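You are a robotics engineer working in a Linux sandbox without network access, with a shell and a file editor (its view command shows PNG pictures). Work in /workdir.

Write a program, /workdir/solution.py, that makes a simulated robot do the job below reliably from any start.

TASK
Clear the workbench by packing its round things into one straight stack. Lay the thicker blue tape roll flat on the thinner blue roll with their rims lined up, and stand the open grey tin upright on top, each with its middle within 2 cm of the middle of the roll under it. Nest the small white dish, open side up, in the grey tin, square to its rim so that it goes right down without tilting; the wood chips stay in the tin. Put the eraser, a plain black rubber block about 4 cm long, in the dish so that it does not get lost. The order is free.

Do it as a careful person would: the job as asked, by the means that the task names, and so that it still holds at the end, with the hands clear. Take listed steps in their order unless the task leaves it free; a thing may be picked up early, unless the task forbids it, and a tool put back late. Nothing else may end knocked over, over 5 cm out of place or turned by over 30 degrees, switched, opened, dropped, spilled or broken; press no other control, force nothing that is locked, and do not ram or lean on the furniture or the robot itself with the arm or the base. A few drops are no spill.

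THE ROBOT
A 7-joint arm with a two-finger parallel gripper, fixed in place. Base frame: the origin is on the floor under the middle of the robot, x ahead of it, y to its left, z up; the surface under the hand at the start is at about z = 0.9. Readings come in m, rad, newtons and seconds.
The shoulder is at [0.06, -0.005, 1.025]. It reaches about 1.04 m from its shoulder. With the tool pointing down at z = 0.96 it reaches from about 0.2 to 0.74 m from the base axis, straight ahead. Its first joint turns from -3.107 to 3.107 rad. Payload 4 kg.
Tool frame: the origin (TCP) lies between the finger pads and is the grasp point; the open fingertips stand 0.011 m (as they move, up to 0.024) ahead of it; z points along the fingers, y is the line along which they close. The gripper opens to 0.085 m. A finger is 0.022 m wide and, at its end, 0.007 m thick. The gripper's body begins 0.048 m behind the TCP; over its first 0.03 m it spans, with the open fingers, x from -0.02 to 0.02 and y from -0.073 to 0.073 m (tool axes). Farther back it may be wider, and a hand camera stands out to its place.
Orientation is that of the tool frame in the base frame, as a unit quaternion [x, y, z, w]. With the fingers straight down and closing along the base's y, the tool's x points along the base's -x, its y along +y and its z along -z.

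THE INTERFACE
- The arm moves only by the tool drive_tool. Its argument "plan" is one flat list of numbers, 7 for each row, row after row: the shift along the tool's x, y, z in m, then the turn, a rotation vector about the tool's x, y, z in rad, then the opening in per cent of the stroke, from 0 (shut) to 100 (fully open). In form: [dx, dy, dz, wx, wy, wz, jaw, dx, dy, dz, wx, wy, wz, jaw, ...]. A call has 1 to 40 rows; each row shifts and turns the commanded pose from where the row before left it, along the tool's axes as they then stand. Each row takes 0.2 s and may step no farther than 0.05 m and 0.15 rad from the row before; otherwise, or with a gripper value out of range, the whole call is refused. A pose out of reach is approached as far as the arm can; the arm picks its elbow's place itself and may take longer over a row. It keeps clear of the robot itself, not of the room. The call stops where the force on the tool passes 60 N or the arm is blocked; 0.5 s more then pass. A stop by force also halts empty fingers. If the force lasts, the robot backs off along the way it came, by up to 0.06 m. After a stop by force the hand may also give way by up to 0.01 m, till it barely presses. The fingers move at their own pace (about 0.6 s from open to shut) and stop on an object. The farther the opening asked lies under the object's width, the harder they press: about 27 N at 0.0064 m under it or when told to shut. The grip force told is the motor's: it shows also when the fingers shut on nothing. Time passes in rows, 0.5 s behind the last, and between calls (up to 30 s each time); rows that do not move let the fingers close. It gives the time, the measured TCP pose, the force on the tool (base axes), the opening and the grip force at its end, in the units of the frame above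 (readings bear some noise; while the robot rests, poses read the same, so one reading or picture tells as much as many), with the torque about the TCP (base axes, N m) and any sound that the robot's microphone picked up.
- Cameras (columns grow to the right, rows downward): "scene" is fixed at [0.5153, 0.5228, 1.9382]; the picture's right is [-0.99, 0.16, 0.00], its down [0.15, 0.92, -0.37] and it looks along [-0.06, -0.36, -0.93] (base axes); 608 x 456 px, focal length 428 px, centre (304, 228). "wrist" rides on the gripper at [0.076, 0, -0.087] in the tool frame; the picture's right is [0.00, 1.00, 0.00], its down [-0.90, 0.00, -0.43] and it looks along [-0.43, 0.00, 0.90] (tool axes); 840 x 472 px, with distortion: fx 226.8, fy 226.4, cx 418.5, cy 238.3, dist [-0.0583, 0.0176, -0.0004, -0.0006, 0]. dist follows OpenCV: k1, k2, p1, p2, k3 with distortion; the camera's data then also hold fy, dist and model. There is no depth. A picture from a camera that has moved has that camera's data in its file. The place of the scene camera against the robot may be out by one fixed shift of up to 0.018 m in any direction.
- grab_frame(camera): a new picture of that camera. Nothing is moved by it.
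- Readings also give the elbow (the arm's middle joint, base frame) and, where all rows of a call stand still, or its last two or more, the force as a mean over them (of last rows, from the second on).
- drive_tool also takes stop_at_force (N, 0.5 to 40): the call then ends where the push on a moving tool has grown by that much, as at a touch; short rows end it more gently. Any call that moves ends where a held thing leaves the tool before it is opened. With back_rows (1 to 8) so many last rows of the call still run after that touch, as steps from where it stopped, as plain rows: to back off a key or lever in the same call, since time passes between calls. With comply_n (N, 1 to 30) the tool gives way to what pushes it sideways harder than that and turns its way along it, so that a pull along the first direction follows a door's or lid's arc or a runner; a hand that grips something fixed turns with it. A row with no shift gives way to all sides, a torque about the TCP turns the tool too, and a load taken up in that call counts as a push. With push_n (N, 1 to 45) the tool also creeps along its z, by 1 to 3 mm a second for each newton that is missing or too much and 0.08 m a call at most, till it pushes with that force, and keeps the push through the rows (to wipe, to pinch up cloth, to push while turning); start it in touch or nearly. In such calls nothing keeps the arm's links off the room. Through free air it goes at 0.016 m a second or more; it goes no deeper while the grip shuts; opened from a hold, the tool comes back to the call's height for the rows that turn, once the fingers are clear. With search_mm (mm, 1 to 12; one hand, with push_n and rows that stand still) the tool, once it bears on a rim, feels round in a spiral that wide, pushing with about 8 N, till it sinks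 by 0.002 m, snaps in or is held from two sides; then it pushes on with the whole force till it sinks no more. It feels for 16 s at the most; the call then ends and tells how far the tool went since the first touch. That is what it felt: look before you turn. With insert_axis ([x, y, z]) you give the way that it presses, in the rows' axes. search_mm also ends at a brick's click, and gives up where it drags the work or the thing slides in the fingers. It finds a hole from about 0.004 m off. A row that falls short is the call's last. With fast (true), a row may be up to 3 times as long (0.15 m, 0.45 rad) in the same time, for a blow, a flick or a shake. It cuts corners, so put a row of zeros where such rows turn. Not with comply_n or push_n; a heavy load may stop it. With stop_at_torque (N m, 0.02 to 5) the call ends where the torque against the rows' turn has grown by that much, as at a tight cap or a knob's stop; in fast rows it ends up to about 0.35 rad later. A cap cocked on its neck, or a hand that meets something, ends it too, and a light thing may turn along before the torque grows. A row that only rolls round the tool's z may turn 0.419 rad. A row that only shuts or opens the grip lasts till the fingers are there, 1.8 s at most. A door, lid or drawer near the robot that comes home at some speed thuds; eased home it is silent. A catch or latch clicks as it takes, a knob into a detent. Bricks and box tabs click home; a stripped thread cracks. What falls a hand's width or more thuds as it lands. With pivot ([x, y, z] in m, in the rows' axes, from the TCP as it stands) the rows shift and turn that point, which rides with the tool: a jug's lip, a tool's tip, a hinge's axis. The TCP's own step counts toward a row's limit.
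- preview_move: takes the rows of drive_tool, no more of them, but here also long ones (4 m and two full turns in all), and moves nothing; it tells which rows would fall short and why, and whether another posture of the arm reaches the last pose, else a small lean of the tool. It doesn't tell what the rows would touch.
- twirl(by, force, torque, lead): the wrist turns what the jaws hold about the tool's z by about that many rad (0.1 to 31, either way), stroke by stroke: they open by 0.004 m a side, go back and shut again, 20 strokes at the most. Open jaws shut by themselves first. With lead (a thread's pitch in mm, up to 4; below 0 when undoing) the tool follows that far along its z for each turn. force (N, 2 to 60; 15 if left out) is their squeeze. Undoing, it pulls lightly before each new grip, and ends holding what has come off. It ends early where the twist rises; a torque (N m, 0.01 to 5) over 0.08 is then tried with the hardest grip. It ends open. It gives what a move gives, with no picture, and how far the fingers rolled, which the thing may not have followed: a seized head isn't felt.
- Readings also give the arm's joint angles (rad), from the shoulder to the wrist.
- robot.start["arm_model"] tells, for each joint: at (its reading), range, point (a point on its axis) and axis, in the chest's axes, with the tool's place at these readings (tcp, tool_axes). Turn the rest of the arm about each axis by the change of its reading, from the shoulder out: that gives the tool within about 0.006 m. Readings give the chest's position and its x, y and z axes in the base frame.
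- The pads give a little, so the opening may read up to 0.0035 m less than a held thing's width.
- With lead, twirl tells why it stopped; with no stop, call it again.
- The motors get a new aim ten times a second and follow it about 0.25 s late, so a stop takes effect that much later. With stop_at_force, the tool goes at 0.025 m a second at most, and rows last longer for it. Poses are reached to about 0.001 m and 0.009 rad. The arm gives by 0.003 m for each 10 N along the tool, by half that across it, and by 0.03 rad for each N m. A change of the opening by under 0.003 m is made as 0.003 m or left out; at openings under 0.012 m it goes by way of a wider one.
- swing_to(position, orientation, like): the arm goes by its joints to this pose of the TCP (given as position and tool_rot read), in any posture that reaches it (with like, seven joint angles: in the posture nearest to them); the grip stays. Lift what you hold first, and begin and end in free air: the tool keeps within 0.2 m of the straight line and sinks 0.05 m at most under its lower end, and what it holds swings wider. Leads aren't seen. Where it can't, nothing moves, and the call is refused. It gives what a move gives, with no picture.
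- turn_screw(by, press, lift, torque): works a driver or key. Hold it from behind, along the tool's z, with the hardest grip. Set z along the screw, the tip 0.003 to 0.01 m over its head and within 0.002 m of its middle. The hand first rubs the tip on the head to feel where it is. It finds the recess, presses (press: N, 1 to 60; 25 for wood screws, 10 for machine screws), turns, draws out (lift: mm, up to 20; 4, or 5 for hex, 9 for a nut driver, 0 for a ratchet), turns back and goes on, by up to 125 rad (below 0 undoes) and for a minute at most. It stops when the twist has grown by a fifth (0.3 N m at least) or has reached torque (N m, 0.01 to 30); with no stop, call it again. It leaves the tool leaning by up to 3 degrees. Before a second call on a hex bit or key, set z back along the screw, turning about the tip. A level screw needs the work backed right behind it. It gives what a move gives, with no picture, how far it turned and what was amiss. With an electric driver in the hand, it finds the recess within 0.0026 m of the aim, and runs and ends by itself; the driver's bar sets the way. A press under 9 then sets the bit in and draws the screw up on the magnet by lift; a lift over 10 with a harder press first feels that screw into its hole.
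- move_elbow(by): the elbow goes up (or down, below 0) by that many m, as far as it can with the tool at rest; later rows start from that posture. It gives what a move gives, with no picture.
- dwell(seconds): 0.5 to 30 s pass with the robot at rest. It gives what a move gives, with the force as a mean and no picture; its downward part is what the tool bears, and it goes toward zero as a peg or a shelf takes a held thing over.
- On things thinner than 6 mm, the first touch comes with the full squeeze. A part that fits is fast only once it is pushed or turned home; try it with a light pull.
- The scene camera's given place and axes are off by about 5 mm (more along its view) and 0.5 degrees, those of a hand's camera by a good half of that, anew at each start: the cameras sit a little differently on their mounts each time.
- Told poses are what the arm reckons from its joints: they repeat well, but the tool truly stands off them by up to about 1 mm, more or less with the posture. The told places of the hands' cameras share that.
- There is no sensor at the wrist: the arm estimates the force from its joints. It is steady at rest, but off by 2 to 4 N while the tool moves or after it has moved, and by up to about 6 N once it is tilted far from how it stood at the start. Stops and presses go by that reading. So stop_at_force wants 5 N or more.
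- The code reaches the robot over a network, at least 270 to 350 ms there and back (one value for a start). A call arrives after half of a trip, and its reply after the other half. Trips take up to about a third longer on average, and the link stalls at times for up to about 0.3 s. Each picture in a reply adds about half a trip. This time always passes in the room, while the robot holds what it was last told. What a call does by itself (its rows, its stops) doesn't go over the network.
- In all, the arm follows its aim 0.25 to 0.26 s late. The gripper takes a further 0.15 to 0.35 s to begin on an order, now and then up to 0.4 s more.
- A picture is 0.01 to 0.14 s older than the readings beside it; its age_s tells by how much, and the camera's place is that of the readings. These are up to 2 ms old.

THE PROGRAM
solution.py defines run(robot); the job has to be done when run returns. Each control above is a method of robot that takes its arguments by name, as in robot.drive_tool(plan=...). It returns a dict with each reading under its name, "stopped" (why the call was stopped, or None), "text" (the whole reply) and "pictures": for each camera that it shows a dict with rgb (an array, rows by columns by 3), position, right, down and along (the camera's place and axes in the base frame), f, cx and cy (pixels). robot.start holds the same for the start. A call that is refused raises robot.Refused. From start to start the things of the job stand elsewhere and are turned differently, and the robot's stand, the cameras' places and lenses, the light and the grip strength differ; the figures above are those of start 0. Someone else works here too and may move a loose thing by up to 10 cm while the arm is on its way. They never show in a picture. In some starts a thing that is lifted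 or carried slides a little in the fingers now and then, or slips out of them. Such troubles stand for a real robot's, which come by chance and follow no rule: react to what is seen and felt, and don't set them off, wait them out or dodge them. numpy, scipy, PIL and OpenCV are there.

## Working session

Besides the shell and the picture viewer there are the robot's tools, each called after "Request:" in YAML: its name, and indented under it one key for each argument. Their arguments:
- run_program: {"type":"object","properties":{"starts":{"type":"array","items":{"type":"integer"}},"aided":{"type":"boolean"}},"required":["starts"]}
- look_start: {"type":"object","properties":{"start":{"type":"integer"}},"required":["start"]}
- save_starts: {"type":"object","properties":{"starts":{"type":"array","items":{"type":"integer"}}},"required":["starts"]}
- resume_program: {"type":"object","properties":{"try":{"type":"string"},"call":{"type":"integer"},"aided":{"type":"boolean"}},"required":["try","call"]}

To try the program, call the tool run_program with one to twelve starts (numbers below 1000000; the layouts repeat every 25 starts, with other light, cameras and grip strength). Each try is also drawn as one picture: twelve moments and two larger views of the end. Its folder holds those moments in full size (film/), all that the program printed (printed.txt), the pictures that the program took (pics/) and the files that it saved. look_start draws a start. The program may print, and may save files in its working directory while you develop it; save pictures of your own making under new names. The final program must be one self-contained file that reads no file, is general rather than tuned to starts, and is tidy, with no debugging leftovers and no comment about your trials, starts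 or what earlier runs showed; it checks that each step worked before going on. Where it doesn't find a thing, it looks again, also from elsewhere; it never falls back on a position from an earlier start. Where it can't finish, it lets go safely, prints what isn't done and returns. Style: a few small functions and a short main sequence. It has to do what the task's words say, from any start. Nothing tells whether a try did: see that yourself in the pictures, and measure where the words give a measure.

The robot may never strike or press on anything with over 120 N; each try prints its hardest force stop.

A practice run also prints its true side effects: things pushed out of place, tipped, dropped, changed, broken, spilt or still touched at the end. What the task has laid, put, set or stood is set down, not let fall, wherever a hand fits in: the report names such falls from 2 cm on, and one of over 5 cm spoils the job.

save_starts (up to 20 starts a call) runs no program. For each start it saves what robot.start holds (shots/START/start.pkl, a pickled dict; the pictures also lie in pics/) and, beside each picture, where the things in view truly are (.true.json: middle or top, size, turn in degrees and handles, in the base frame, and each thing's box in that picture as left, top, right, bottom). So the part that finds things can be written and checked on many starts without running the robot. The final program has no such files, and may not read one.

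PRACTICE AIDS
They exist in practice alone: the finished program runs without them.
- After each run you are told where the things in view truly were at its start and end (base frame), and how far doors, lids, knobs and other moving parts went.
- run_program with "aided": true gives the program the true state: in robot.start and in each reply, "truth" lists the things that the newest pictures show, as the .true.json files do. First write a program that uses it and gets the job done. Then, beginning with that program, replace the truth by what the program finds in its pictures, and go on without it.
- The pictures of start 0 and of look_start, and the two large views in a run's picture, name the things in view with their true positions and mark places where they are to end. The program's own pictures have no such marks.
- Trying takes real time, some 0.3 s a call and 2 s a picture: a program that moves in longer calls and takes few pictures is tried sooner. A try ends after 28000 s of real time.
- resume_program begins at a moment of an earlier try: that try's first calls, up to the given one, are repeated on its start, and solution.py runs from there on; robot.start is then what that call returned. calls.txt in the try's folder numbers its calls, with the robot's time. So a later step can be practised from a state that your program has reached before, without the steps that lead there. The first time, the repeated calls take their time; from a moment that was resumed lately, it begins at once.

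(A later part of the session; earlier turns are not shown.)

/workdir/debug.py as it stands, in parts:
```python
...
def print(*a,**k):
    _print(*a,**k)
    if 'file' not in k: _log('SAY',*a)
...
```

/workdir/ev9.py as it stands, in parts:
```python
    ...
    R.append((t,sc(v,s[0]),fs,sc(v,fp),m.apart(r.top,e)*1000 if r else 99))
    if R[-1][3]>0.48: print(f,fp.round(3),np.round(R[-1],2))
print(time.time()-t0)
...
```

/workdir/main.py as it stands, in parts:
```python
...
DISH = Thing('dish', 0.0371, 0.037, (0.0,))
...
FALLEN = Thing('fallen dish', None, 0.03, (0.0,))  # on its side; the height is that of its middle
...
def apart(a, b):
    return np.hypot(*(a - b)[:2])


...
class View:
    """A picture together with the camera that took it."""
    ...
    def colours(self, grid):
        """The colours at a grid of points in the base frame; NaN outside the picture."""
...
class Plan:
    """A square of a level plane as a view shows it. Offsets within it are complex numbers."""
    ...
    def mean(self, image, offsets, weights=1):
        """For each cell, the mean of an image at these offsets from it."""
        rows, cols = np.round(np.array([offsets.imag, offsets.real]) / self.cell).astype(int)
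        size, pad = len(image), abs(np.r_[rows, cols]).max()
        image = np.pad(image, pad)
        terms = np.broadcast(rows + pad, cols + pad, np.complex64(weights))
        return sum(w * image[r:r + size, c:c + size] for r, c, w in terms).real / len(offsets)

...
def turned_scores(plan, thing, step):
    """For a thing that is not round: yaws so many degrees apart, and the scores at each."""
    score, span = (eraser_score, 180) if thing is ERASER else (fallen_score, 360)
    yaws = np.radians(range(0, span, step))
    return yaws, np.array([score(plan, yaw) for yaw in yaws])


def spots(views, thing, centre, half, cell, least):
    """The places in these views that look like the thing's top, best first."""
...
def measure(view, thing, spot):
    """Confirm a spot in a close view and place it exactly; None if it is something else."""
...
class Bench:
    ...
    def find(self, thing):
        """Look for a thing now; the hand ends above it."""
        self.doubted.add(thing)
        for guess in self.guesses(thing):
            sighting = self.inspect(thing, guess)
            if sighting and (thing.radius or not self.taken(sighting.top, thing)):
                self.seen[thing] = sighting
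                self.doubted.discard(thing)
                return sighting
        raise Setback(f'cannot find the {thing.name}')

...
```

```bash
cd /workdir && cat > ev12.py <<'E'
import json,glob,numpy as np,main as m,pickle
from PIL import Image
def load(p,sh):
    d=json.load(open(p[:-4]+'.json')); d['rgb']=np.array(Image.open(p).convert('RGB')); return m.View(d,sh)
T,F,keep=pickle.load(open('v/er.pkl','rb'))
bare=[]
for d in sorted(glob.glob('runs/039*')):
    L=[json.loads(l) for l in open(d+'/pics.jsonl')]
    files=sorted(glob.glob(d+'/pics/*.png'),key=lambda f:int(f.split('/')[-1].split('_')[0]))[2:]
    for r,f in zip(L,files):
        e=r['truth'].get('eraser')
        if r['cam']=='wrist' and r.get('want')=='eraser' and e and e['centre'][2]<0.908 and e['centre'][0]>0.5:
            c=np.array(json.load(open(f[:-4]+'.json'))['position']); R=np.array(r['R'])
            aim=c+R[:,2]*(0.912-c[2])/R[2,2]
            if m.apart(aim,np.array(e['centre']))<0.025 and c[2]<1.17: bare.append((f,r['shift'],np.array(e['centre'])))
print(len(bare))
hard=[k for k in keep if k[0].split('/')[1] in ('026_start114','031_start0','015_start22','026_start121')]
for name,S in (('start',keep[::4]+hard),('bare',bare)):
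  V=[(load(f,sh),e) for f,sh,e in S]
  for face in ((0.038,0.019),(0.039,0.0195),(0.040,0.020),(0.040,0.019)):
    m.ERASER_FACES=(face,(face[0],0.012),(0.02,0.012)); R=[]
    for v,e in V:
        s=[q for q in m.spots([v],m.ERASER,e,0.08,0.0015,0.3) if m.apart(q,e)<0.015][0]
        p=m.Plan(v,s,0.07,0.001); y,A=m.turned_scores(p,m.ERASER,3); A*=abs(p.offsets)<0.005
        r=m.measure(v,m.ERASER,s); R.append((A.max(),s[2]>0.92,m.apart(r.top,e)*1000 if r else 99))
    R=np.array(R); print(name,face,'score',np.percentile(R[:,0],[0,10,50]).round(2),'high',R[:,1].mean().round(2),'err',np.percentile(R[:,2],[50,90,100]).round(1),flush=True)
E
python3 ev12.py
```

```text
10
start (0.038, 0.019) score [0.61 0.66 0.79] high 0.38 err [1.  1.9 3. ]
start (0.039, 0.0195) score [0.55 0.59 0.8 ] high 0.33 err [1.1 2.2 2.5]
start (0.04, 0.02) score [0.59 0.68 0.79] high 0.71 err [1.7 2.7 3.3]
start (0.04, 0.019) score [0.56 0.8  0.86] high 0.46 err [1.5 2.9 3.2]
bare (0.038, 0.019) score [0.91 0.92 0.95] high 0.8 err [1.6 2.6 4.4]
bare (0.039, 0.0195) score [0.91 0.92 0.93] high 0.5 err [1.1 2.1 2.5]
bare (0.04, 0.02) score [0.9  0.9  0.93] high 0.5 err [1.1 2.  2.5]
bare (0.04, 0.019) score [0.92 0.93 0.95] high 0.2 err [1.1 2.  2.5]
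```

```bash
cd /workdir && sed -i 's/^ERASER_FACES = .*/ERASER_FACES = (0.04, 0.019), (0.04, 0.012), (0.02, 0.012)/' main.py && sed -i 's/R\[-1\]\[3\]>0.48/R[-1][3]>0.48 or R[-1][1]<0.66/' ev9.py && python3 ev9.py | head -16 | cut -c1-150
```

```text
runs/020_start38/pics/071_wrist.png [0.28  0.597 0.912] [0.92 0.9  0.56 0.5  0.93]
runs/021_start2/pics/066_wrist.png [0.243 0.562 0.912] [0.92 0.88 0.49 0.48 1.67]
runs/026_start114/pics/062_wrist.png [0.287 0.576 0.924] [0.77 0.56 0.44 0.4  0.82]
runs/026_start117/pics/068_wrist.png [0.245 0.633 0.912] [0.8  0.86 0.52 0.52 0.4 ]
87.608083486557
true coarse [0.77 0.79 0.84 0.89 0.92 0.93 0.94]
true fine [0.56 0.71 0.8  0.88 0.91 0.92 0.93]
false coarse [0.29 0.31 0.36 0.43 0.48 0.5  0.56]
false fine [0.26 0.27 0.3  0.38 0.45 0.49 0.52]
err [0.16 0.31 0.46 1.15 2.24 3.03 3.37]
85 0.36 (np.float32(0.37942055), (np.float32(0.4416252), array([0.244, 0.568, 0.912])))
91 0.31 (np.float32(0.33839685), (np.float32(0.22543566), array([0.2785, 0.5245, 0.912 ])))
104 0.32 (np.float32(0.3234255), (np.float32(0.20884119), array([0.2785, 0.5245, 0.912 ])))
119 0.33 (np.float32(0.33424887), (np.float32(0.23749922), array([0.2665, 0.61  , 0.912 ])))
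89 (np.float32(0.80183625), (np.float32(0.33945388), array([ 0.704, -0.195,  0.924]))) 0.88 (array([ 0.737 , -0.1258,  0.912 ]), np.float64(23.0))
96 (np.float32(0.81415945), (np.float32(0.27260306), array([ 0.7085, -0.222 ,  0.924 ]))) 0.89 (array([ 0.7381, -0.1262,  0.924 ]), np.float64(22.0))
```

```bash
cd /workdir && awk 'length>110{print FILENAME": "FNR": "length}' main.py; python3 -m pyflakes main.py 2>/dev/null; diff main_v2.py main.py
```

```text
9a10
> from scipy.spatial import ConvexHull
32c33,35
< ERASER_FACE = 0.038, 0.019
---
> FALLEN = Thing('fallen dish', None, 0.03, (0.0,))  # on its side; the height is that of its middle
> ERASER_FACES = (0.04, 0.019), (0.04, 0.012), (0.02, 0.012)
> DISH_FOOT = 0.0257  # radius
149c152,153
<         self.cell, self.offsets = cell, ticks + 1j * ticks[:, None]
---
>         self.view, self.centre, self.cell = view, centre, cell
>         self.offsets = ticks + 1j * ticks[:, None]
152a157
>         self.glow = np.nan_to_num(rgb.max(2) / view.white)  # of the strongest colour
190,191c195,196
<     """A dark rectangle of the eraser's size on the bench, which is lighter than the floor."""
<     normals = np.repeat([1, 1j, -1, -1j], 8)
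---
>     """An evenly black rectangle like a face of the eraser, on the bench, which is lighter than the floor."""
>     normals, spin = np.repeat([1, 1j, -1, -1j], 8), np.exp(1j * yaw)
193,195c198,203
<     spin = np.exp(1j * yaw)
<     offsets = (square.real * ERASER_FACE[0] + 1j * square.imag * ERASER_FACE[1]) / 2 * spin
<     dark = plan.mean(plan.light > 0.42, 0.7 * offsets[::2]) < 0.1
---
>     scores = []
>     for length, width in ERASER_FACES if plan.cell < 0.002 else ERASER_FACES[:1]:
>         offsets = (square.real * length + 1j * square.imag * width) / 2 * spin
>         glow, power = (plan.mean(plan.glow ** n, 0.65 * offsets[::2]) for n in (1, 2))
>         pale, mottled = glow / 0.3, np.sqrt(abs(power - glow ** 2)) / (20 * plan.cell)
>         scores.append(plan.outline(offsets, normals * spin) / np.maximum(np.maximum(pale ** 2, mottled), 1))
197c205,228
<     return plan.outline(offsets, normals * spin) * dark * on_bench ** 2
---
>     return np.max(scores, 0) * on_bench ** 2
> 
> 
> def fallen_score(plan, yaw):
>     """The outline of the dish on its side, mouth towards yaw: all of it, or its upturned half."""
>     rims = np.r_[flat(DISH.radius * ring())[0] + DISH.height * UP, flat(DISH_FOOT * ring())[0]]
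>     lying = Rotation.from_euler('ZY', [yaw, np.arctan2(DISH.height, DISH.radius - DISH_FOOT)])
>     scores = []
>     for part in (rims, rims[rims[:, 0] < 0]):
>         points = plan.centre + lying.apply(part - rims.mean(0))
>         points = plan.view.onto_level(points, plan.centre[2]) - plan.centre
>         corners = points[ConvexHull(points[:, :2]).vertices] @ [1, 1j, 0]
>         way = abs(corners - np.roll(corners, 1)).cumsum()
>         offsets = np.interp(np.arange(48) / 48 * way[-1], way, corners, period=way[-1])
>         normals = 1j * np.exp(1j * np.angle(np.roll(offsets, 1) - np.roll(offsets, -1)))
>         scores.append(plan.outline(offsets, normals) * plan.mean(plan.light > 0.42, 0.6 * offsets[::4]))
>     return np.maximum(*scores)
> 
> 
> def turned_scores(plan, thing, step):
>     """For a thing that is not round: yaws so many degrees apart, and the scores at each."""
>     score, span = (eraser_score, 180) if thing is ERASER else (fallen_score, 360)
>     yaws = np.radians(range(0, span, step))
>     return yaws, np.array([score(plan, yaw) for yaw in yaws])
205,208c236
<         if thing is ERASER:
<             score = np.max([eraser_score(plan, yaw) for yaw in np.radians(range(0, 180, 10))], 0)
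<         else:
<             score = round_score(plan, thing)
---
>         score = round_score(plan, thing) if thing.radius else turned_scores(plan, thing, 10)[1].max(0)
246,248c274,277
< def measure_eraser(view, spot):
<     plan, yaws = Plan(view, spot, 0.07, 0.001), np.radians(range(0, 180, 3))
<     scores = np.array([eraser_score(plan, yaw) * (abs(plan.offsets) < 0.005) for yaw in yaws])
---
> def measure_turned(view, thing, spot):
>     plan, folds = Plan(view, spot, 0.07, 0.001), 2 if thing is ERASER else 1
>     yaws, scores = turned_scores(plan, thing, 3)
>     scores *= abs(plan.offsets) < 0.005
250,251c279,280
<     yaw = np.angle(np.exp(2j * yaws[k]).sum()) / 2
<     return Sighting(plan.grid[row, col].mean(0), yaw, view) if scores.max() > 0.6 else None
---
>     yaw = np.angle(np.exp(1j * folds * yaws[k]).sum()) / folds
>     return Sighting(plan.grid[row, col].mean(0), yaw, view) if scores.max() > 0.55 else None
256,257c285,286
<     if thing is ERASER:
<         return measure_eraser(view, spot)
---
>     if not thing.radius:
>         return measure_turned(view, thing, spot)
422c451
<         self.overview = View(arm.robot.start['pictures']['scene'])  # shows what the arm hides later
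---
>         self.overview = View(arm.picture('scene'))  # shows what the arm hides later
425c454,456
<         return any(apart(spot, seen.top) < 0.04 for other, seen in self.seen.items() if other is not thing)
---
>         """Whether another round thing stands there."""
>         others = (seen.top for other, seen in self.seen.items() if other.radius and other is not thing)
>         return any(apart(spot, top) < 0.04 for top in others)
447c478
<             found = spots([view], thing, guess, 0.15, 0.0015, 0.5)
---
>             found = spots([view], thing, guess, 0.15, 0.0015, 0.45)
456a488
>         self.doubted.add(thing)
459c491
<             if sighting and not (thing is ERASER and self.taken(sighting.top, thing)):
---
>             if sighting and (thing.radius or not self.taken(sighting.top, thing)):
485a518,522
> def roll_across(sighting):
>     """The least roll of the hand with which the fingers close across a thing's axis."""
>     return (bearing(sighting.top) - sighting.yaw + np.pi / 2) % np.pi - np.pi / 2
> 
> 
487,490c524,525
<     grip, roll = GRIPS[thing], 0.0
<     if thing is ERASER:
<         roll = (bearing(sighting.top) - sighting.yaw + np.pi / 2) % np.pi - np.pi / 2
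<     axes = hand_axes(sighting.top, tilt, roll)
---
>     grip = GRIPS[thing]
>     axes = hand_axes(sighting.top, tilt, roll_across(sighting) if thing is ERASER else 0.0)
515c550
<     if abs(arm.width - grip.width) > 0.005:
---
>     if abs(arm.width - grip.width) > (0.01 if thing is ERASER else 0.005):  # it may lie on its edge
564a600,615
> def upright_dish(arm, bench):
>     """Find the dish. If it lies on its side, push its upper rim until it tips onto its foot."""
>     with suppress(Setback):
>         return bench.recall(DISH)
>     if DISH in bench.seen:
>         bench.seen[FALLEN] = bench.seen.pop(DISH)
>     fallen = bench.seen[DISH] = bench.find(FALLEN)
>     rim, mouth = at_height(fallen.top, TABLE + 0.06 + fingertip(0.0)), turn(fallen.yaw * UP)[:, 0]
>     axes = hand_axes(rim, 0.0, roll_across(fallen))
>     arm.opening = 0.0
>     if arm.settle(*arm.within_reach(rim + 0.04 * mouth, axes), 0.0) < 0.002:
>         arm.move(*arm.within_reach(rim - 0.012 * mouth, axes), step=0.004, stop_at_force=TOUCH)
>     arm.opening = OPEN
>     return bench.find(DISH)
> 
> 
581c632
< def steps_left(bench, slack):
---
> def steps_left(arm, bench, slack):
588c639
<         return STEPS[2:] if shows_eraser(bench.recall(DISH)) else STEPS[1:]
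---
>         return STEPS[2:] if shows_eraser(upright_dish(arm, bench)) else STEPS[1:]
615c666
<             steps = steps_left(bench, 0.004 + 0.001 * attempt)
---
>             steps = steps_left(arm, bench, 0.004 + 0.001 * attempt)
```

```bash
cd /workdir && python3 - <<'E'
s=open('main.py').read()
s=s.replace('''        self.doubted.add(thing)
        for guess''','''        for guess''')
s=s.replace('''    fallen = bench.seen[DISH] = bench.find(FALLEN)
''','''    fallen = bench.seen[DISH] = bench.find(FALLEN)
    bench.doubted.add(DISH)
''')
open('main.py','w').write(s)
E
cp main.py solution.py && cp main.py main_v4.py && python3 -c "import solution"
```

```text
(no output)
```

Request:
run_program:
  starts: [200,226,252,278,304,330,356,382,408,434,460,486]

```text
start 200: the program ran to its end; ended at 215 s after 118 calls; force stops 0; side effects: none; picture: runs/040_start200/film.png
truly, at the start (base frame, m): blue masking tape roll middle [0.48, 0.37, 0.971], turned -45.0 degrees; masking tape middle [0.699, 0.198, 0.912], turned 42.0 degrees; scrap tin middle [0.664, -0.084, 0.93], turned -63.0 degrees; white oil dish middle [0.62, 0.041, 0.918], turned 40.0 degrees; black eraser middle [0.303, 0.592, 0.914], turned -39.0 degrees; mahogany offcut middle [0.228, 0.282, 0.933], turned -90.0 degrees; inner handscrew handle middle [0.38, 0.39, 0.927], turned to -0.0 degrees (shut 0.0, open 360.0); blue pencil middle [0.381, 0.32, 0.906], turned -117.0 degrees; spiral notepad middle [0.336, 0.429, 0.905], turned -111.0 degrees; loose ebony fretboard middle [0.268, 0.483, 0.912], turned -132.0 degrees; green bench mat middle [0.247, 0.483, 0.901], turned -45.0 degrees; wooden handscrew clamp middle [0.438, 0.387, 0.925], turned -108.0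 degrees; fret spacing card middle [0.425, 0.211, 0.902], turned -107.0 degrees; small glue bottle middle [0.246, 0.52, 0.911], turned -133.0 degrees; guitar neck middle [0.04, 0.516, 0.976], turned 63.0 degrees; handscrew jaw middle [0.49, 0.386, 0.925], turned to -0.0 degrees (shut -12.0, open 38.0)
truly, at the end (base frame, m): blue masking tape roll middle [0.7, 0.199, 0.949], turned -66.0 degrees; masking tape middle [0.699, 0.198, 0.912], turned 42.0 degrees; scrap tin middle [0.699, 0.194, 1.003], turned -34.0 degrees; white oil dish middle [0.699, 0.194, 1.018], turned 50.0 degrees; black eraser middle [0.698, 0.194, 1.009], turned -165.0 degrees; wood chip middle [0.689, 0.178, 0.981], turned -34.0 degrees; fret spacing card middle [0.425, 0.211, 0.902], turned -107.0 degrees; outer handscrew handle middle [0.553, 0.333, 0.926], turned to 0.0 degrees (shut 0.0, open 360.0); blue pencil middle [0.381, 0.32, 0.906], turned -117.0 degrees; wooden handscrew clamp middle [0.438, 0.387, 0.925], turned -108.0 degrees; handscrew jaw middle [0.49, 0.386, 0.925], turned to 0.0 degrees (shut -12.0, open 38.0); inner handscrew handle middle [0.38, 0.39, 0.927], turned to -0.0 degrees (shut 0.0, open 360.0); mahogany offcut middle [0.228, 0.282, 0.933], turned -90.0 degrees; spiral notepad middle [0.336, 0.429, 0.905], turned -111.0 degrees
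truly, parts that move: inner handscrew handle turns from 0 (shut) to 360 (open) degrees: -0 at the start, -0 to -0 on the way, -0 at the end; handscrew jaw turns from -12 (shut) to 38 (open) degrees: -0 at the start, -0 to -0 on the way, 0 at the end; outer handscrew handle turns from 0 (shut) to 360 (open) degrees: -0 at the start, -0 to -0 on the way, 0 at the end
Done.

start 226: the program ran to its end; ended at 234 s after 122 calls; force stops 0; side effects: none; picture: runs/040_start226/film.png
truly, at the start (base frame, m): blue masking tape roll middle [0.48, 0.37, 0.971], turned -45.0 degrees; masking tape middle [0.76, 0.091, 0.912], turned 121.0 degrees; scrap tin middle [0.574, -0.048, 0.93], turned 3.0 degrees; white oil dish middle [0.605, 0.205, 0.918], turned 21.0 degrees; black eraser middle [0.303, 0.592, 0.914], turned -39.0 degrees; fret spacing card middle [0.425, 0.21, 0.902], turned -107.0 degrees; blue pencil middle [0.381, 0.32, 0.906], turned -117.0 degrees; wooden handscrew clamp middle [0.438, 0.387, 0.925], turned -108.0 degrees; inner handscrew handle middle [0.38, 0.39, 0.927], turned to -0.0 degrees (shut 0.0, open 360.0); mahogany offcut middle [0.228, 0.281, 0.933], turned -90.0 degrees; handscrew jaw middle [0.49, 0.386, 0.925], turned to -0.0 degrees (shut -12.0, open 38.0); outer handscrew handle middle [0.553, 0.333, 0.926], turned to -0.0 degrees (shut 0.0, open 360.0); spiral notepad middle [0.336, 0.428, 0.905], turned -111.0 degrees; loose ebony fretboard middle [0.268, 0.483, 0.912], turned -132.0 degrees; green bench mat middle [0.247, 0.483, 0.901], turned -45.0 degrees; steel hook rule middle [0.41, 0.545, 0.907], turned -155.0 degrees
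truly, at the end (base frame, m): blue masking tape roll middle [0.761, 0.092, 0.949], turned -75.0 degrees; masking tape middle [0.76, 0.091, 0.912], turned 121.0 degrees; scrap tin middle [0.762, 0.087, 1.003], turned 17.0 degrees; white oil dish middle [0.762, 0.087, 1.015], turned 17.0 degrees; black eraser middle [0.762, 0.087, 1.006], turned -163.0 degrees; fret spacing card middle [0.425, 0.21, 0.902], turned -107.0 degrees; outer handscrew handle middle [0.553, 0.333, 0.926], turned to -0.0 degrees (shut 0.0, open 360.0); blue pencil middle [0.381, 0.32, 0.906], turned -117.0 degrees; handscrew jaw middle [0.49, 0.386, 0.925], turned to -0.0 degrees (shut -12.0, open 38.0); wooden handscrew clamp middle [0.438, 0.387, 0.925], turned -108.0 degrees; mahogany offcut middle [0.228, 0.281, 0.933], turned -90.0 degrees; inner handscrew handle middle [0.38, 0.39, 0.927], turned to 0.0 degrees (shut 0.0, open 360.0)
truly, parts that move: inner handscrew handle turns from 0 (shut) to 360 (open) degrees: -0 at the start, -0 to -0 on the way, 0 at the end; handscrew jaw turns from -12 (shut) to 38 (open) degrees: -0 at the start, -0 to -0 on the way, -0 at the end; outer handscrew handle turns from 0 (shut) to 360 (open) degrees: -0 at the start, -0 to -0 on the way, -0 at the end
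Done.

start 252: the program ran to its end; ended at 240 s after 126 calls; force stops 0; side effects: none; picture: runs/040_start252/film.png
truly, at the start (base frame, m): blue masking tape roll middle [0.48, 0.37, 0.971], turned -45.0 degrees; masking tape middle [0.718, 0.227, 0.912], turned -136.0 degrees; scrap tin middle [0.574, -0.102, 0.93], turned 104.0 degrees; white oil dish middle [0.527, 0.05, 0.918], turned 23.0 degrees; black eraser middle [0.303, 0.592, 0.914], turned -39.0 degrees; inner handscrew handle middle [0.38, 0.39, 0.927], turned to -0.0 degrees (shut 0.0, open 360.0); blue pencil middle [0.381, 0.32, 0.906], turned -117.0 degrees; mahogany offcut middle [0.228, 0.282, 0.933], turned -90.0 degrees; wooden handscrew clamp middle [0.438, 0.387, 0.925], turned -108.0 degrees; fret spacing card middle [0.425, 0.211, 0.902], turned -107.0 degrees; handscrew jaw middle [0.49, 0.386, 0.925], turned to -0.0 degrees (shut -12.0, open 38.0); spiral notepad middle [0.336, 0.429, 0.905], turned -111.0 degrees; outer handscrew handle middle [0.553, 0.333, 0.926], turned to -0.0 degrees (shut 0.0, open 360.0); loose ebony fretboard middle [0.268, 0.483, 0.912], turned -132.0 degrees; green bench mat middle [0.247, 0.483, 0.901], turned -45.0 degrees; small glue bottle middle [0.246, 0.52, 0.911], turned -133.0 degrees
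truly, at the end (base frame, m): blue masking tape roll middle [0.718, 0.228, 0.949], turned -62.0 degrees; masking tape middle [0.718, 0.227, 0.912], turned -136.0 degrees; scrap tin middle [0.72, 0.222, 1.003], turned 134.0 degrees; white oil dish middle [0.72, 0.222, 1.015], turned 31.0 degrees; black eraser middle [0.719, 0.221, 1.006], turned -166.0 degrees; fret spacing card middle [0.425, 0.211, 0.902], turned -107.0 degrees; outer handscrew handle middle [0.553, 0.333, 0.926], turned to 0.0 degrees (shut 0.0, open 360.0); blue pencil middle [0.381, 0.32, 0.906], turned -117.0 degrees; wooden handscrew clamp middle [0.438, 0.387, 0.925], turned -108.0 degrees; handscrew jaw middle [0.49, 0.386, 0.925], turned to 0.0 degrees (shut -12.0, open 38.0); inner handscrew handle middle [0.38, 0.39, 0.927], turned to -0.0 degrees (shut 0.0, open 360.0); mahogany offcut middle [0.228, 0.282, 0.933], turned -90.0 degrees; spiral notepad middle [0.336, 0.429, 0.905], turned -111.0 degrees
truly, parts that move: inner handscrew handle turns from 0 (shut) to 360 (open) degrees: -0 at the start, -0 to -0 on the way, -0 at the end; handscrew jaw turns from -12 (shut) to 38 (open) degrees: -0 at the start, -0 to -0 on the way, 0 at the end; outer handscrew handle turns from 0 (shut) to 360 (open) degrees: -0 at the start, -0 to -0 on the way, 0 at the end
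Done.

start 278: the program ran to its end; ended at 221 s after 122 calls; force stops 0; side effects: none; picture: runs/040_start278/film.png
truly, at the start (base frame, m): blue masking tape roll middle [0.445, 0.405, 0.971], turned -45.0 degrees; masking tape middle [0.585, 0.184, 0.912], turned 29.0 degrees; scrap tin middle [0.732, -0.032, 0.93], turned 10.0 degrees; white oil dish middle [0.496, -0.001, 0.918], turned 3.0 degrees; black eraser middle [0.268, 0.627, 0.914], turned -39.0 degrees; fret spacing card middle [0.389, 0.246, 0.902], turned -107.0 degrees; blue bar clamp pad middle [0.485, -0.074, 0.747], slid to -0.0 (shut 0.0, open 0.025); wood chip middle [0.729, -0.014, 0.908], turned 18.0 degrees; wood chip middle [0.732, -0.032, 0.908], turned 14.0 degrees; wood chip middle [0.735, -0.049, 0.908], turned 10.0 degrees
truly, at the end (base frame, m): blue masking tape roll middle [0.585, 0.183, 0.949], turned -65.0 degrees; masking tape middle [0.585, 0.184, 0.912], turned 29.0 degrees; scrap tin middle [0.588, 0.177, 1.003], turned 32.0 degrees; white oil dish middle [0.589, 0.177, 1.019], turned 21.0 degrees; black eraser middle [0.591, 0.177, 1.01], turned -161.0 degrees; fret spacing card middle [0.389, 0.246, 0.902], turned -107.0 degrees; outer handscrew handle middle [0.518, 0.369, 0.926], turned to -0.0 degrees (shut 0.0, open 360.0); blue pencil middle [0.346, 0.356, 0.906], turned -117.0 degrees; handscrew jaw middle [0.455, 0.421, 0.925], turned to -0.0 degrees (shut -12.0, open 38.0); wooden handscrew clamp middle [0.402, 0.422, 0.925], turned -108.0 degrees; inner handscrew handle middle [0.345, 0.425, 0.927], turned to 0.0 degrees (shut 0.0, open 360.0); mahogany offcut middle [0.193, 0.317, 0.933], turned -90.0 degrees
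truly, parts that move: blue bar clamp pad slides from 0 (shut) to 25 (open) mm: -0 at the start, -0 to -0 on the way, -0 at the end; outer handscrew handle turns from 0 (shut) to 360 (open) degrees: -0 at the start, -0 to -0 on the way, -0 at the end; handscrew jaw turns from -12 (shut) to 38 (open) degrees: -0 at the start, -0 to -0 on the way, -0 at the end; inner handscrew handle turns from 0 (shut) to 360 (open) degrees: -0 at the start, -0 to -0 on the way, 0 at the end
Done.

start 304: the program ran to its end; ended at 223 s after 120 calls; force stops 0; side effects: none; picture: runs/040_start304/film.png
truly, at the start (base frame, m): blue masking tape roll middle [0.445, 0.405, 0.971], turned -45.0 degrees; masking tape middle [0.601, 0.194, 0.912], turned -148.0 degrees; scrap tin middle [0.696, -0.1, 0.93], turned -147.0 degrees; white oil dish middle [0.52, 0.06, 0.918], turned 101.0 degrees; black eraser middle [0.268, 0.627, 0.914], turned -39.0 degrees; fret spacing card middle [0.389, 0.246, 0.902], turned -107.0 degrees; mahogany offcut middle [0.193, 0.317, 0.933], turned -90.0 degrees; blue pencil middle [0.346, 0.356, 0.906], turned -117.0 degrees; outer handscrew handle middle [0.518, 0.369, 0.926], turned to -0.0 degrees (shut 0.0, open 360.0); wooden handscrew clamp middle [0.402, 0.422, 0.925], turned -108.0 degrees; inner handscrew handle middle [0.345, 0.425, 0.927], turned to -0.0 degrees (shut 0.0, open 360.0); handscrew jaw middle [0.455, 0.421, 0.925], turned to -0.0 degrees (shut -12.0, open 38.0)
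truly, at the end (base frame, m): blue masking tape roll middle [0.6, 0.193, 0.949], turned -66.0 degrees; masking tape middle [0.601, 0.194, 0.912], turned -148.0 degrees; scrap tin middle [0.604, 0.187, 1.003], turned -119.0 degrees; white oil dish middle [0.604, 0.187, 1.014], turned 113.0 degrees; black eraser middle [0.605, 0.187, 1.006], turned -160.0 degrees; fret spacing card middle [0.389, 0.246, 0.902], turned -107.0 degrees; outer handscrew handle middle [0.518, 0.369, 0.926], turned to 0.0 degrees (shut 0.0, open 360.0); blue pencil middle [0.346, 0.356, 0.906], turned -117.0 degrees; handscrew jaw middle [0.455, 0.421, 0.925], turned to -0.0 degrees (shut -12.0, open 38.0); wooden handscrew clamp middle [0.402, 0.422, 0.925], turned -108.0 degrees; inner handscrew handle middle [0.345, 0.425, 0.927], turned to -0.0 degrees (shut 0.0, open 360.0); mahogany offcut middle [0.193, 0.317, 0.933], turned -90.0 degrees
truly, parts that move: outer handscrew handle turns from 0 (shut) to 360 (open) degrees: -0 at the start, -0 to -0 on the way, 0 at the end; inner handscrew handle turns from 0 (shut) to 360 (open) degrees: -0 at the start, -0 to -0 on the way, -0 at the end; handscrew jaw turns from -12 (shut) to 38 (open) degrees: -0 at the start, -0 to -0 on the way, -0 at the end
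Done.

start 330: the program ran to its end; ended at 213 s after 120 calls; force stops 0; side effects: none; picture: runs/040_start330/film.png
truly, at the start (base frame, m): blue masking tape roll middle [0.48, 0.37, 0.971], turned -45.0 degrees; masking tape middle [0.786, 0.058, 0.912], turned -65.0 degrees; scrap tin middle [0.672, -0.025, 0.93], turned -172.0 degrees; white oil dish middle [0.643, 0.17, 0.918], turned -33.0 degrees; black eraser middle [0.303, 0.592, 0.914], turned -39.0 degrees; fret spacing card middle [0.425, 0.211, 0.902], turned -107.0 degrees; mahogany offcut middle [0.228, 0.282, 0.933], turned -90.0 degrees; blue pencil middle [0.381, 0.32, 0.906], turned -117.0 degrees; wood chip middle [0.672, -0.025, 0.908], turned -168.0 degrees; wood chip middle [0.674, -0.043, 0.908], turned -164.0 degrees; outer handscrew handle middle [0.553, 0.333, 0.926], turned to -0.0 degrees (shut 0.0, open 360.0); wooden handscrew clamp middle [0.438, 0.387, 0.925], turned -108.0 degrees
truly, at the end (base frame, m): blue masking tape roll middle [0.787, 0.06, 0.949], turned -76.0 degrees; masking tape middle [0.786, 0.058, 0.912], turned -65.0 degrees; scrap tin middle [0.787, 0.053, 1.003], turned -165.0 degrees; white oil dish middle [0.787, 0.052, 1.018], turned -45.0 degrees; black eraser middle [0.786, 0.052, 1.01], turned -176.0 degrees; fret spacing card middle [0.425, 0.211, 0.902], turned -107.0 degrees; outer handscrew handle middle [0.553, 0.333, 0.926], turned to -0.0 degrees (shut 0.0, open 360.0); blue pencil middle [0.381, 0.32, 0.906], turned -117.0 degrees; handscrew jaw middle [0.49, 0.386, 0.925], turned to -0.0 degrees (shut -12.0, open 38.0); wooden handscrew clamp middle [0.438, 0.387, 0.925], turned -108.0 degrees
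truly, parts that move: outer handscrew handle turns from 0 (shut) to 360 (open) degrees: -0 at the start, -0 to -0 on the way, -0 at the end; handscrew jaw turns from -12 (shut) to 38 (open) degrees: -0 at the start, -0 to -0 on the way, -0 at the end; blue bar clamp pad slides from 0 (shut) to 25 (open) mm: -0 at the start, -0 to -0 on the way, -0 at the end; blue bar clamp handle turns from 0 (shut) to 360 (open) degrees: -0 at the start, -0 to -0 on the way, -0 at the end; blue bar clamp jaw slides from 0 (shut) to 420 (open) mm: 0 at the start, 0 to 0 on the way, 0 at the end; inner handscrew handle turns from 0 (shut) to 360 (open) degrees: -0 at the start, -0 to -0 on the way, -0 at the end
Done.

start 356: the program ran to its end; ended at 226 s after 122 calls; force stops 0; side effects: none; picture: runs/040_start356/film.png
truly, at the start (base frame, m): blue masking tape roll middle [0.516, 0.405, 0.971], turned -45.0 degrees; masking tape middle [0.758, 0.34, 0.912], turned -92.0 degrees; scrap tin middle [0.711, -0.157, 0.93], turned -58.0 degrees; white oil dish middle [0.568, 0.05, 0.918], turned 104.0 degrees; black eraser middle [0.338, 0.627, 0.914], turned -39.0 degrees; fret spacing card middle [0.46, 0.246, 0.902], turned -107.0 degrees
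truly, at the end (base frame, m): blue masking tape roll middle [0.757, 0.34, 0.949], turned -54.0 degrees; masking tape middle [0.758, 0.34, 0.912], turned -92.0 degrees; scrap tin middle [0.76, 0.336, 1.003], turned -19.0 degrees; white oil dish middle [0.76, 0.336, 1.018], turned 126.0 degrees; black eraser middle [0.76, 0.335, 1.01], turned -152.0 degrees; fret spacing card middle [0.46, 0.246, 0.902], turned -107.0 degrees; blue pencil middle [0.416, 0.356, 0.906], turned -117.0 degrees; outer handscrew handle middle [0.588, 0.369, 0.926], turned to -0.0 degrees (shut 0.0, open 360.0); wooden handscrew clamp middle [0.473, 0.422, 0.925], turned -108.0 degrees; mahogany offcut middle [0.263, 0.317, 0.933], turned -90.0 degrees; inner handscrew handle middle [0.416, 0.425, 0.927], turned to 0.0 degrees (shut 0.0, open 360.0); handscrew jaw middle [0.525, 0.421, 0.925], turned to -0.0 degrees (shut -12.0, open 38.0); spiral notepad middle [0.371, 0.464, 0.905], turned -111.0 degrees
truly, parts that move: outer handscrew handle turns from 0 (shut) to 360 (open) degrees: -0 at the start, -0 to -0 on the way, -0 at the end; handscrew jaw turns from -12 (shut) to 38 (open) degrees: -0 at the start, -0 to -0 on the way, -0 at the end; inner handscrew handle turns from 0 (shut) to 360 (open) degrees: -0 at the start, -0 to -0 on the way, 0 at the end
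Done.

start 382: the program ran to its end; ended at 225 s after 118 calls; force stops 0; side effects: none; picture: runs/040_start382/film.png
truly, at the start (base frame, m): blue masking tape roll middle [0.48, 0.37, 0.971], turned -45.0 degrees; masking tape middle [0.691, 0.308, 0.912], turned -52.0 degrees; scrap tin middle [0.794, 0.082, 0.93], turned -115.0 degrees; white oil dish middle [0.585, -0.007, 0.918], turned -112.0 degrees; black eraser middle [0.303, 0.592, 0.914], turned -39.0 degrees; fret spacing card middle [0.425, 0.211, 0.902], turned -107.0 degrees; blue bar clamp pad middle [0.521, -0.11, 0.747], slid to -0.0 (shut 0.0, open 0.025); blue bar clamp jaw middle [0.548, -0.137, 0.734], slid to 0.0 (shut 0.0, open 0.42); blue bar clamp handle middle [0.588, -0.177, 0.747], turned to -0.0 degrees (shut 0.0, open 360.0); wood chip middle [0.778, 0.089, 0.908], turned -115.0 degrees; blue bar clamp middle [0.46, -0.049, 0.734], turned -45.0 degrees
truly, at the end (base frame, m): blue masking tape roll middle [0.692, 0.31, 0.949], turned -55.0 degrees; masking tape middle [0.691, 0.308, 0.912], turned -52.0 degrees; scrap tin middle [0.696, 0.304, 1.003], turned -95.0 degrees; white oil dish middle [0.696, 0.304, 1.018], turned -90.0 degrees; black eraser middle [0.696, 0.305, 1.009], turned -157.0 degrees; fret spacing card middle [0.425, 0.211, 0.902], turned -107.0 degrees; outer handscrew handle middle [0.553, 0.333, 0.926], turned to 0.0 degrees (shut 0.0, open 360.0); blue pencil middle [0.381, 0.32, 0.906], turned -117.0 degrees; wooden handscrew clamp middle [0.438, 0.387, 0.925], turned -108.0 degrees; handscrew jaw middle [0.49, 0.386, 0.925], turned to -0.0 degrees (shut -12.0, open 38.0); inner handscrew handle middle [0.38, 0.39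, 0.927], turned to 0.0 degrees (shut 0.0, open 360.0); mahogany offcut middle [0.228, 0.282, 0.933], turned -90.0 degrees; spiral notepad middle [0.336, 0.429, 0.905], turned -111.0 degrees; loose ebony fretboard middle [0.268, 0.483, 0.912], turned -132.0 degrees
truly, parts that move: blue bar clamp pad slides from 0 (shut) to 25 (open) mm: -0 at the start, -0 to -0 on the way, -0 at the end; blue bar clamp jaw slides from 0 (shut) to 420 (open) mm: 0 at the start, 0 to 0 on the way, 0 at the end; blue bar clamp handle turns from 0 (shut) to 360 (open) degrees: -0 at the start, -0 to -0 on the way, -0 at the end; outer handscrew handle turns from 0 (shut) to 360 (open) degrees: -0 at the start, -0 to -0 on the way, 0 at the end; handscrew jaw turns from -12 (shut) to 38 (open) degrees: -0 at the start, -0 to -0 on the way, -0 at the end; inner handscrew handle turns from 0 (shut) to 360 (open) degrees: -0 at the start, -0 to -0 on the way, 0 at the end
Done.

start 408: the program ran to its end; ended at 241 s after 128 calls; force stops 0; side effects: none; picture: runs/040_start408/film.png
truly, at the start (base frame, m): blue masking tape roll middle [0.48, 0.37, 0.971], turned -45.0 degrees; masking tape middle [0.793, 0.195, 0.912], turned 116.0 degrees; scrap tin middle [0.653, -0.103, 0.93], turned 107.0 degrees; white oil dish middle [0.503, -0.016, 0.918], turned -85.0 degrees; black eraser middle [0.303, 0.592, 0.914], turned -39.0 degrees; mahogany offcut middle [0.228, 0.281, 0.933], turned -90.0 degrees; blue pencil middle [0.381, 0.32, 0.906], turned -117.0 degrees; fret spacing card middle [0.425, 0.21, 0.902], turned -107.0 degrees; inner handscrew handle middle [0.38, 0.39, 0.927], turned to -0.0 degrees (shut 0.0, open 360.0); wooden handscrew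 clamp middle [0.438, 0.387, 0.925], turned -108.0 degrees; spiral notepad middle [0.336, 0.428, 0.905], turned -111.0 degrees; handscrew jaw middle [0.49, 0.386, 0.925], turned to -0.0 degrees (shut -12.0, open 38.0); loose ebony fretboard middle [0.268, 0.483, 0.912], turned -132.0 degrees; outer handscrew handle middle [0.553, 0.333, 0.926], turned to -0.0 degrees (shut 0.0, open 360.0); green bench mat middle [0.247, 0.483, 0.901], turned -45.0 degrees; small glue bottle middle [0.246, 0.52, 0.911], turned -133.0 degrees
truly, at the end (base frame, m): blue masking tape roll middle [0.794, 0.194, 0.949], turned -66.0 degrees; masking tape middle [0.793, 0.195, 0.912], turned 116.0 degrees; scrap tin middle [0.798, 0.188, 1.003], turned 131.0 degrees; white oil dish middle [0.798, 0.187, 1.015], turned -75.0 degrees; black eraser middle [0.798, 0.186, 1.006], turned -171.0 degrees; fret spacing card middle [0.425, 0.21, 0.902], turned -107.0 degrees; outer handscrew handle middle [0.553, 0.333, 0.926], turned to -0.0 degrees (shut 0.0, open 360.0); blue pencil middle [0.381, 0.32, 0.906], turned -117.0 degrees; handscrew jaw middle [0.49, 0.386, 0.925], turned to -0.0 degrees (shut -12.0, open 38.0); wooden handscrew clamp middle [0.438, 0.387, 0.925], turned -108.0 degrees; inner handscrew handle middle [0.38, 0.39, 0.927], turned to 0.0 degrees (shut 0.0, open 360.0); mahogany offcut middle [0.228, 0.281, 0.933], turned -90.0 degrees
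truly, parts that move: inner handscrew handle turns from 0 (shut) to 360 (open) degrees: -0 at the start, -0 to -0 on the way, 0 at the end; handscrew jaw turns from -12 (shut) to 38 (open) degrees: -0 at the start, -0 to -0 on the way, -0 at the end; outer handscrew handle turns from 0 (shut) to 360 (open) degrees: -0 at the start, -0 to -0 on the way, -0 at the end
Done.

start 434: the program ran to its end; ended at 238 s after 125 calls; force stops 0; side effects: none; picture: runs/040_start434/film.png
truly, at the start (base frame, m): blue masking tape roll middle [0.48, 0.441, 0.971], turned -45.0 degrees; masking tape middle [0.677, 0.303, 0.912], turned 97.0 degrees; scrap tin middle [0.794, 0.127, 0.93], turned 61.0 degrees; white oil dish middle [0.549, 0.149, 0.918], turned 29.0 degrees; black eraser middle [0.303, 0.663, 0.914], turned -39.0 degrees; fret spacing card middle [0.425, 0.281, 0.902], turned -107.0 degrees; mahogany offcut middle [0.228, 0.352, 0.933], turned -90.0 degrees; blue pencil middle [0.381, 0.391, 0.906], turned -117.0 degrees; wooden handscrew clamp middle [0.438, 0.458, 0.925], turned -108.0 degrees; inner handscrew handle middle [0.38, 0.461, 0.927], turned to -0.0 degrees (shut 0.0, open 360.0); outer handscrew handle middle [0.553, 0.404, 0.926], turned to -0.0 degrees (shut 0.0, open 360.0); handscrew jaw middle [0.49, 0.456, 0.925], turned to -0.0 degrees (shut -12.0, open 38.0); spiral notepad middle [0.336, 0.499, 0.905], turned -111.0 degrees; loose ebony fretboard middle [0.268, 0.554, 0.912], turned -132.0 degrees; green bench mat middle [0.247, 0.554, 0.901], turned -45.0 degrees
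truly, at the end (base frame, m): blue masking tape roll middle [0.676, 0.306, 0.949], turned -60.0 degrees; masking tape middle [0.677, 0.303, 0.912], turned 97.0 degrees; scrap tin middle [0.678, 0.302, 1.003], turned 79.0 degrees; white oil dish middle [0.678, 0.303, 1.019], turned 39.0 degrees; black eraser middle [0.677, 0.303, 1.01], turned -152.0 degrees; fret spacing card middle [0.425, 0.281, 0.902], turned -107.0 degrees; outer handscrew handle middle [0.553, 0.404, 0.926], turned to -0.0 degrees (shut 0.0, open 360.0); blue pencil middle [0.381, 0.391, 0.906], turned -117.0 degrees; wooden handscrew clamp middle [0.438, 0.458, 0.925], turned -108.0 degrees; handscrew jaw middle [0.49, 0.456, 0.925], turned to -0.0 degrees (shut -12.0, open 38.0); mahogany offcut middle [0.228, 0.352, 0.933], turned -90.0 degrees; inner handscrew handle middle [0.38, 0.461, 0.927], turned to 0.0 degrees (shut 0.0, open 360.0); spiral notepad middle [0.336, 0.499, 0.905], turned -111.0 degrees
truly, parts that move: inner handscrew handle turns from 0 (shut) to 360 (open) degrees: -0 at the start, -0 to -0 on the way, 0 at the end; outer handscrew handle turns from 0 (shut) to 360 (open) degrees: -0 at the start, -0 to -0 on the way, -0 at the end; handscrew jaw turns from -12 (shut) to 38 (open) degrees: -0 at the start, -0 to -0 on the way, -0 at the end
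Setback: a finger came down on the tin
Done.

start 460: the program ran to its end; ended at 229 s after 118 calls; force stops 0; side effects: none; picture: runs/040_start460/film.png
truly, at the start (base frame, m): blue masking tape roll middle [0.445, 0.405, 0.971], turned -45.0 degrees; masking tape middle [0.648, 0.205, 0.912], turned 134.0 degrees; scrap tin middle [0.718, 0.083, 0.93], turned 180.0 degrees; white oil dish middle [0.496, 0.038, 0.918], turned 32.0 degrees; black eraser middle [0.268, 0.627, 0.914], turned -39.0 degrees; fret spacing card middle [0.389, 0.246, 0.902], turned -107.0 degrees; mahogany offcut middle [0.193, 0.317, 0.933], turned -90.0 degrees; blue pencil middle [0.346, 0.356, 0.906], turned -117.0 degrees; wooden handscrew clamp middle [0.402, 0.422, 0.925], turned -108.0 degrees; inner handscrew handle middle [0.345, 0.425, 0.927], turned to -0.0 degrees (shut 0.0, open 360.0); outer handscrew handle middle [0.518, 0.369, 0.926], turned to -0.0 degrees (shut 0.0, open 360.0); handscrew jaw middle [0.455, 0.421, 0.925], turned to -0.0 degrees (shut -12.0, open 38.0); spiral notepad middle [0.301, 0.464, 0.905], turned -111.0 degrees
truly, at the end (base frame, m): blue masking tape roll middle [0.648, 0.204, 0.949], turned -67.0 degrees; masking tape middle [0.648, 0.205, 0.912], turned 134.0 degrees; scrap tin middle [0.65, 0.2, 1.003], turned -169.0 degrees; white oil dish middle [0.65, 0.2, 1.015], turned 37.0 degrees; black eraser middle [0.648, 0.201, 1.006], turned -167.0 degrees; fret spacing card middle [0.389, 0.246, 0.902], turned -107.0 degrees; outer handscrew handle middle [0.518, 0.369, 0.926], turned to -0.0 degrees (shut 0.0, open 360.0); blue pencil middle [0.346, 0.356, 0.906], turned -117.0 degrees; handscrew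 jaw middle [0.455, 0.421, 0.925], turned to -0.0 degrees (shut -12.0, open 38.0); wooden handscrew clamp middle [0.402, 0.422, 0.925], turned -108.0 degrees; inner handscrew handle middle [0.345, 0.425, 0.927], turned to -0.0 degrees (shut 0.0, open 360.0); mahogany offcut middle [0.193, 0.317, 0.933], turned -90.0 degrees
truly, parts that move: inner handscrew handle turns from 0 (shut) to 360 (open) degrees: -0 at the start, -0 to -0 on the way, -0 at the end; outer handscrew handle turns from 0 (shut) to 360 (open) degrees: -0 at the start, -0 to -0 on the way, -0 at the end; handscrew jaw turns from -12 (shut) to 38 (open) degrees: -0 at the start, -0 to -0 on the way, -0 at the end; blue bar clamp jaw slides from 0 (shut) to 420 (open) mm: 0 at the start, 0 to 0 on the way, 0 at the end; blue bar clamp handle turns from 0 (shut) to 360 (open) degrees: -0 at the start, -0 to -0 on the way, -0 at the end; grey bar clamp handle turns from 0 (shut) to 360 (open) degrees: 0 at the start, 0 to 0 on the way, 0 at the end
Done.

start 486: the program ran to its end; ended at 225 s after 118 calls; force stops 0; side effects: none; picture: runs/040_start486/film.png
truly, at the start (base frame, m): blue masking tape roll middle [0.511, -0.339, 0.971], turned -135.0 degrees; masking tape middle [0.255, -0.714, 0.912], turned 27.0 degrees; scrap tin middle [0.05, -0.583, 0.93], turned 15.0 degrees; white oil dish middle [0.218, -0.423, 0.918], turned -86.0 degrees; black eraser middle [0.733, -0.162, 0.914], turned -129.0 degrees; wood chip middle [0.046, -0.566, 0.908], turned 23.0 degrees; wood chip middle [0.05, -0.583, 0.908], turned 19.0 degrees; wood chip middle [0.055, -0.601, 0.908], turned 15.0 degrees; blue bar clamp pad middle [0.032, -0.379, 0.747], slid to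 -0.0 (shut 0.0, open 0.025); blue bar clamp handle middle [-0.036, -0.447, 0.747], turned to -0.0 degrees (shut 0.0, open 360.0); blue bar clamp jaw middle [0.004, -0.407, 0.734], slid to 0.0 (shut 0.0, open 0.42)
truly, at the end (base frame, m): blue masking tape roll middle [0.256, -0.716, 0.949], turned -170.0 degrees; masking tape middle [0.255, -0.714, 0.912], turned 27.0 degrees; scrap tin middle [0.251, -0.717, 1.003], turned 32.0 degrees; white oil dish middle [0.251, -0.716, 1.014], turned -97.0 degrees; black eraser middle [0.251, -0.715, 1.006], turned 100.0 degrees; fret spacing card middle [0.352, -0.283, 0.902], turned 163.0 degrees; outer handscrew handle middle [0.475, -0.412, 0.926], turned to 0.0 degrees (shut 0.0, open 360.0)
truly, parts that move: blue bar clamp pad slides from 0 (shut) to 25 (open) mm: -0 at the start, -0 to -0 on the way, -0 at the end; blue bar clamp handle turns from 0 (shut) to 360 (open) degrees: -0 at the start, -0 to -0 on the way, -0 at the end; blue bar clamp jaw slides from 0 (shut) to 420 (open) mm: 0 at the start, 0 to 0 on the way, 0 at the end; outer handscrew handle turns from 0 (shut) to 360 (open) degrees: -0 at the start, -0 to -0 on the way, 0 at the end; handscrew jaw turns from -12 (shut) to 38 (open) degrees: -0 at the start, -0 to -0 on the way, 0 at the end; inner handscrew handle turns from 0 (shut) to 360 (open) degrees: -0 at the start, -0 to -0 on the way, -0 at the end
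Done.
```

```bash
cd /workdir && cat > ends.py <<'E'
import sys,glob,json,numpy as np,cv2,main as m
from PIL import Image
tiles=[]
for d in sys.argv[1:]:
    f=sorted(glob.glob(d+'/pics/*wrist.png'),key=lambda f:int(f.split('/')[-1].split('_')[0]))[-1]
    j=json.load(open(f[:-4]+'.json')); j['rgb']=np.array(Image.open(f).convert('RGB')); v=m.View(j)
    z=v.axes@[0,-0.43,0.9]; c=v.eye+z*(1.033-v.eye[2])/z[2]
    t=np.nan_to_num(v.colours(m.Plan(v,c,0.06,0.0006).grid)).astype(np.uint8)[:200,:200].copy()
    cv2.putText(t,d.split('start')[1],(3,14),0,0.5,(255,0,0),1); tiles.append(t)
while len(tiles)%6: tiles.append(tiles[0]*0)
Image.fromarray(np.vstack([np.hstack(tiles[i:i+6]) for i in range(0,len(tiles),6)])).save('v/ends.png')
E
python3 ends.py runs/040*
```

```text
(no output)
```

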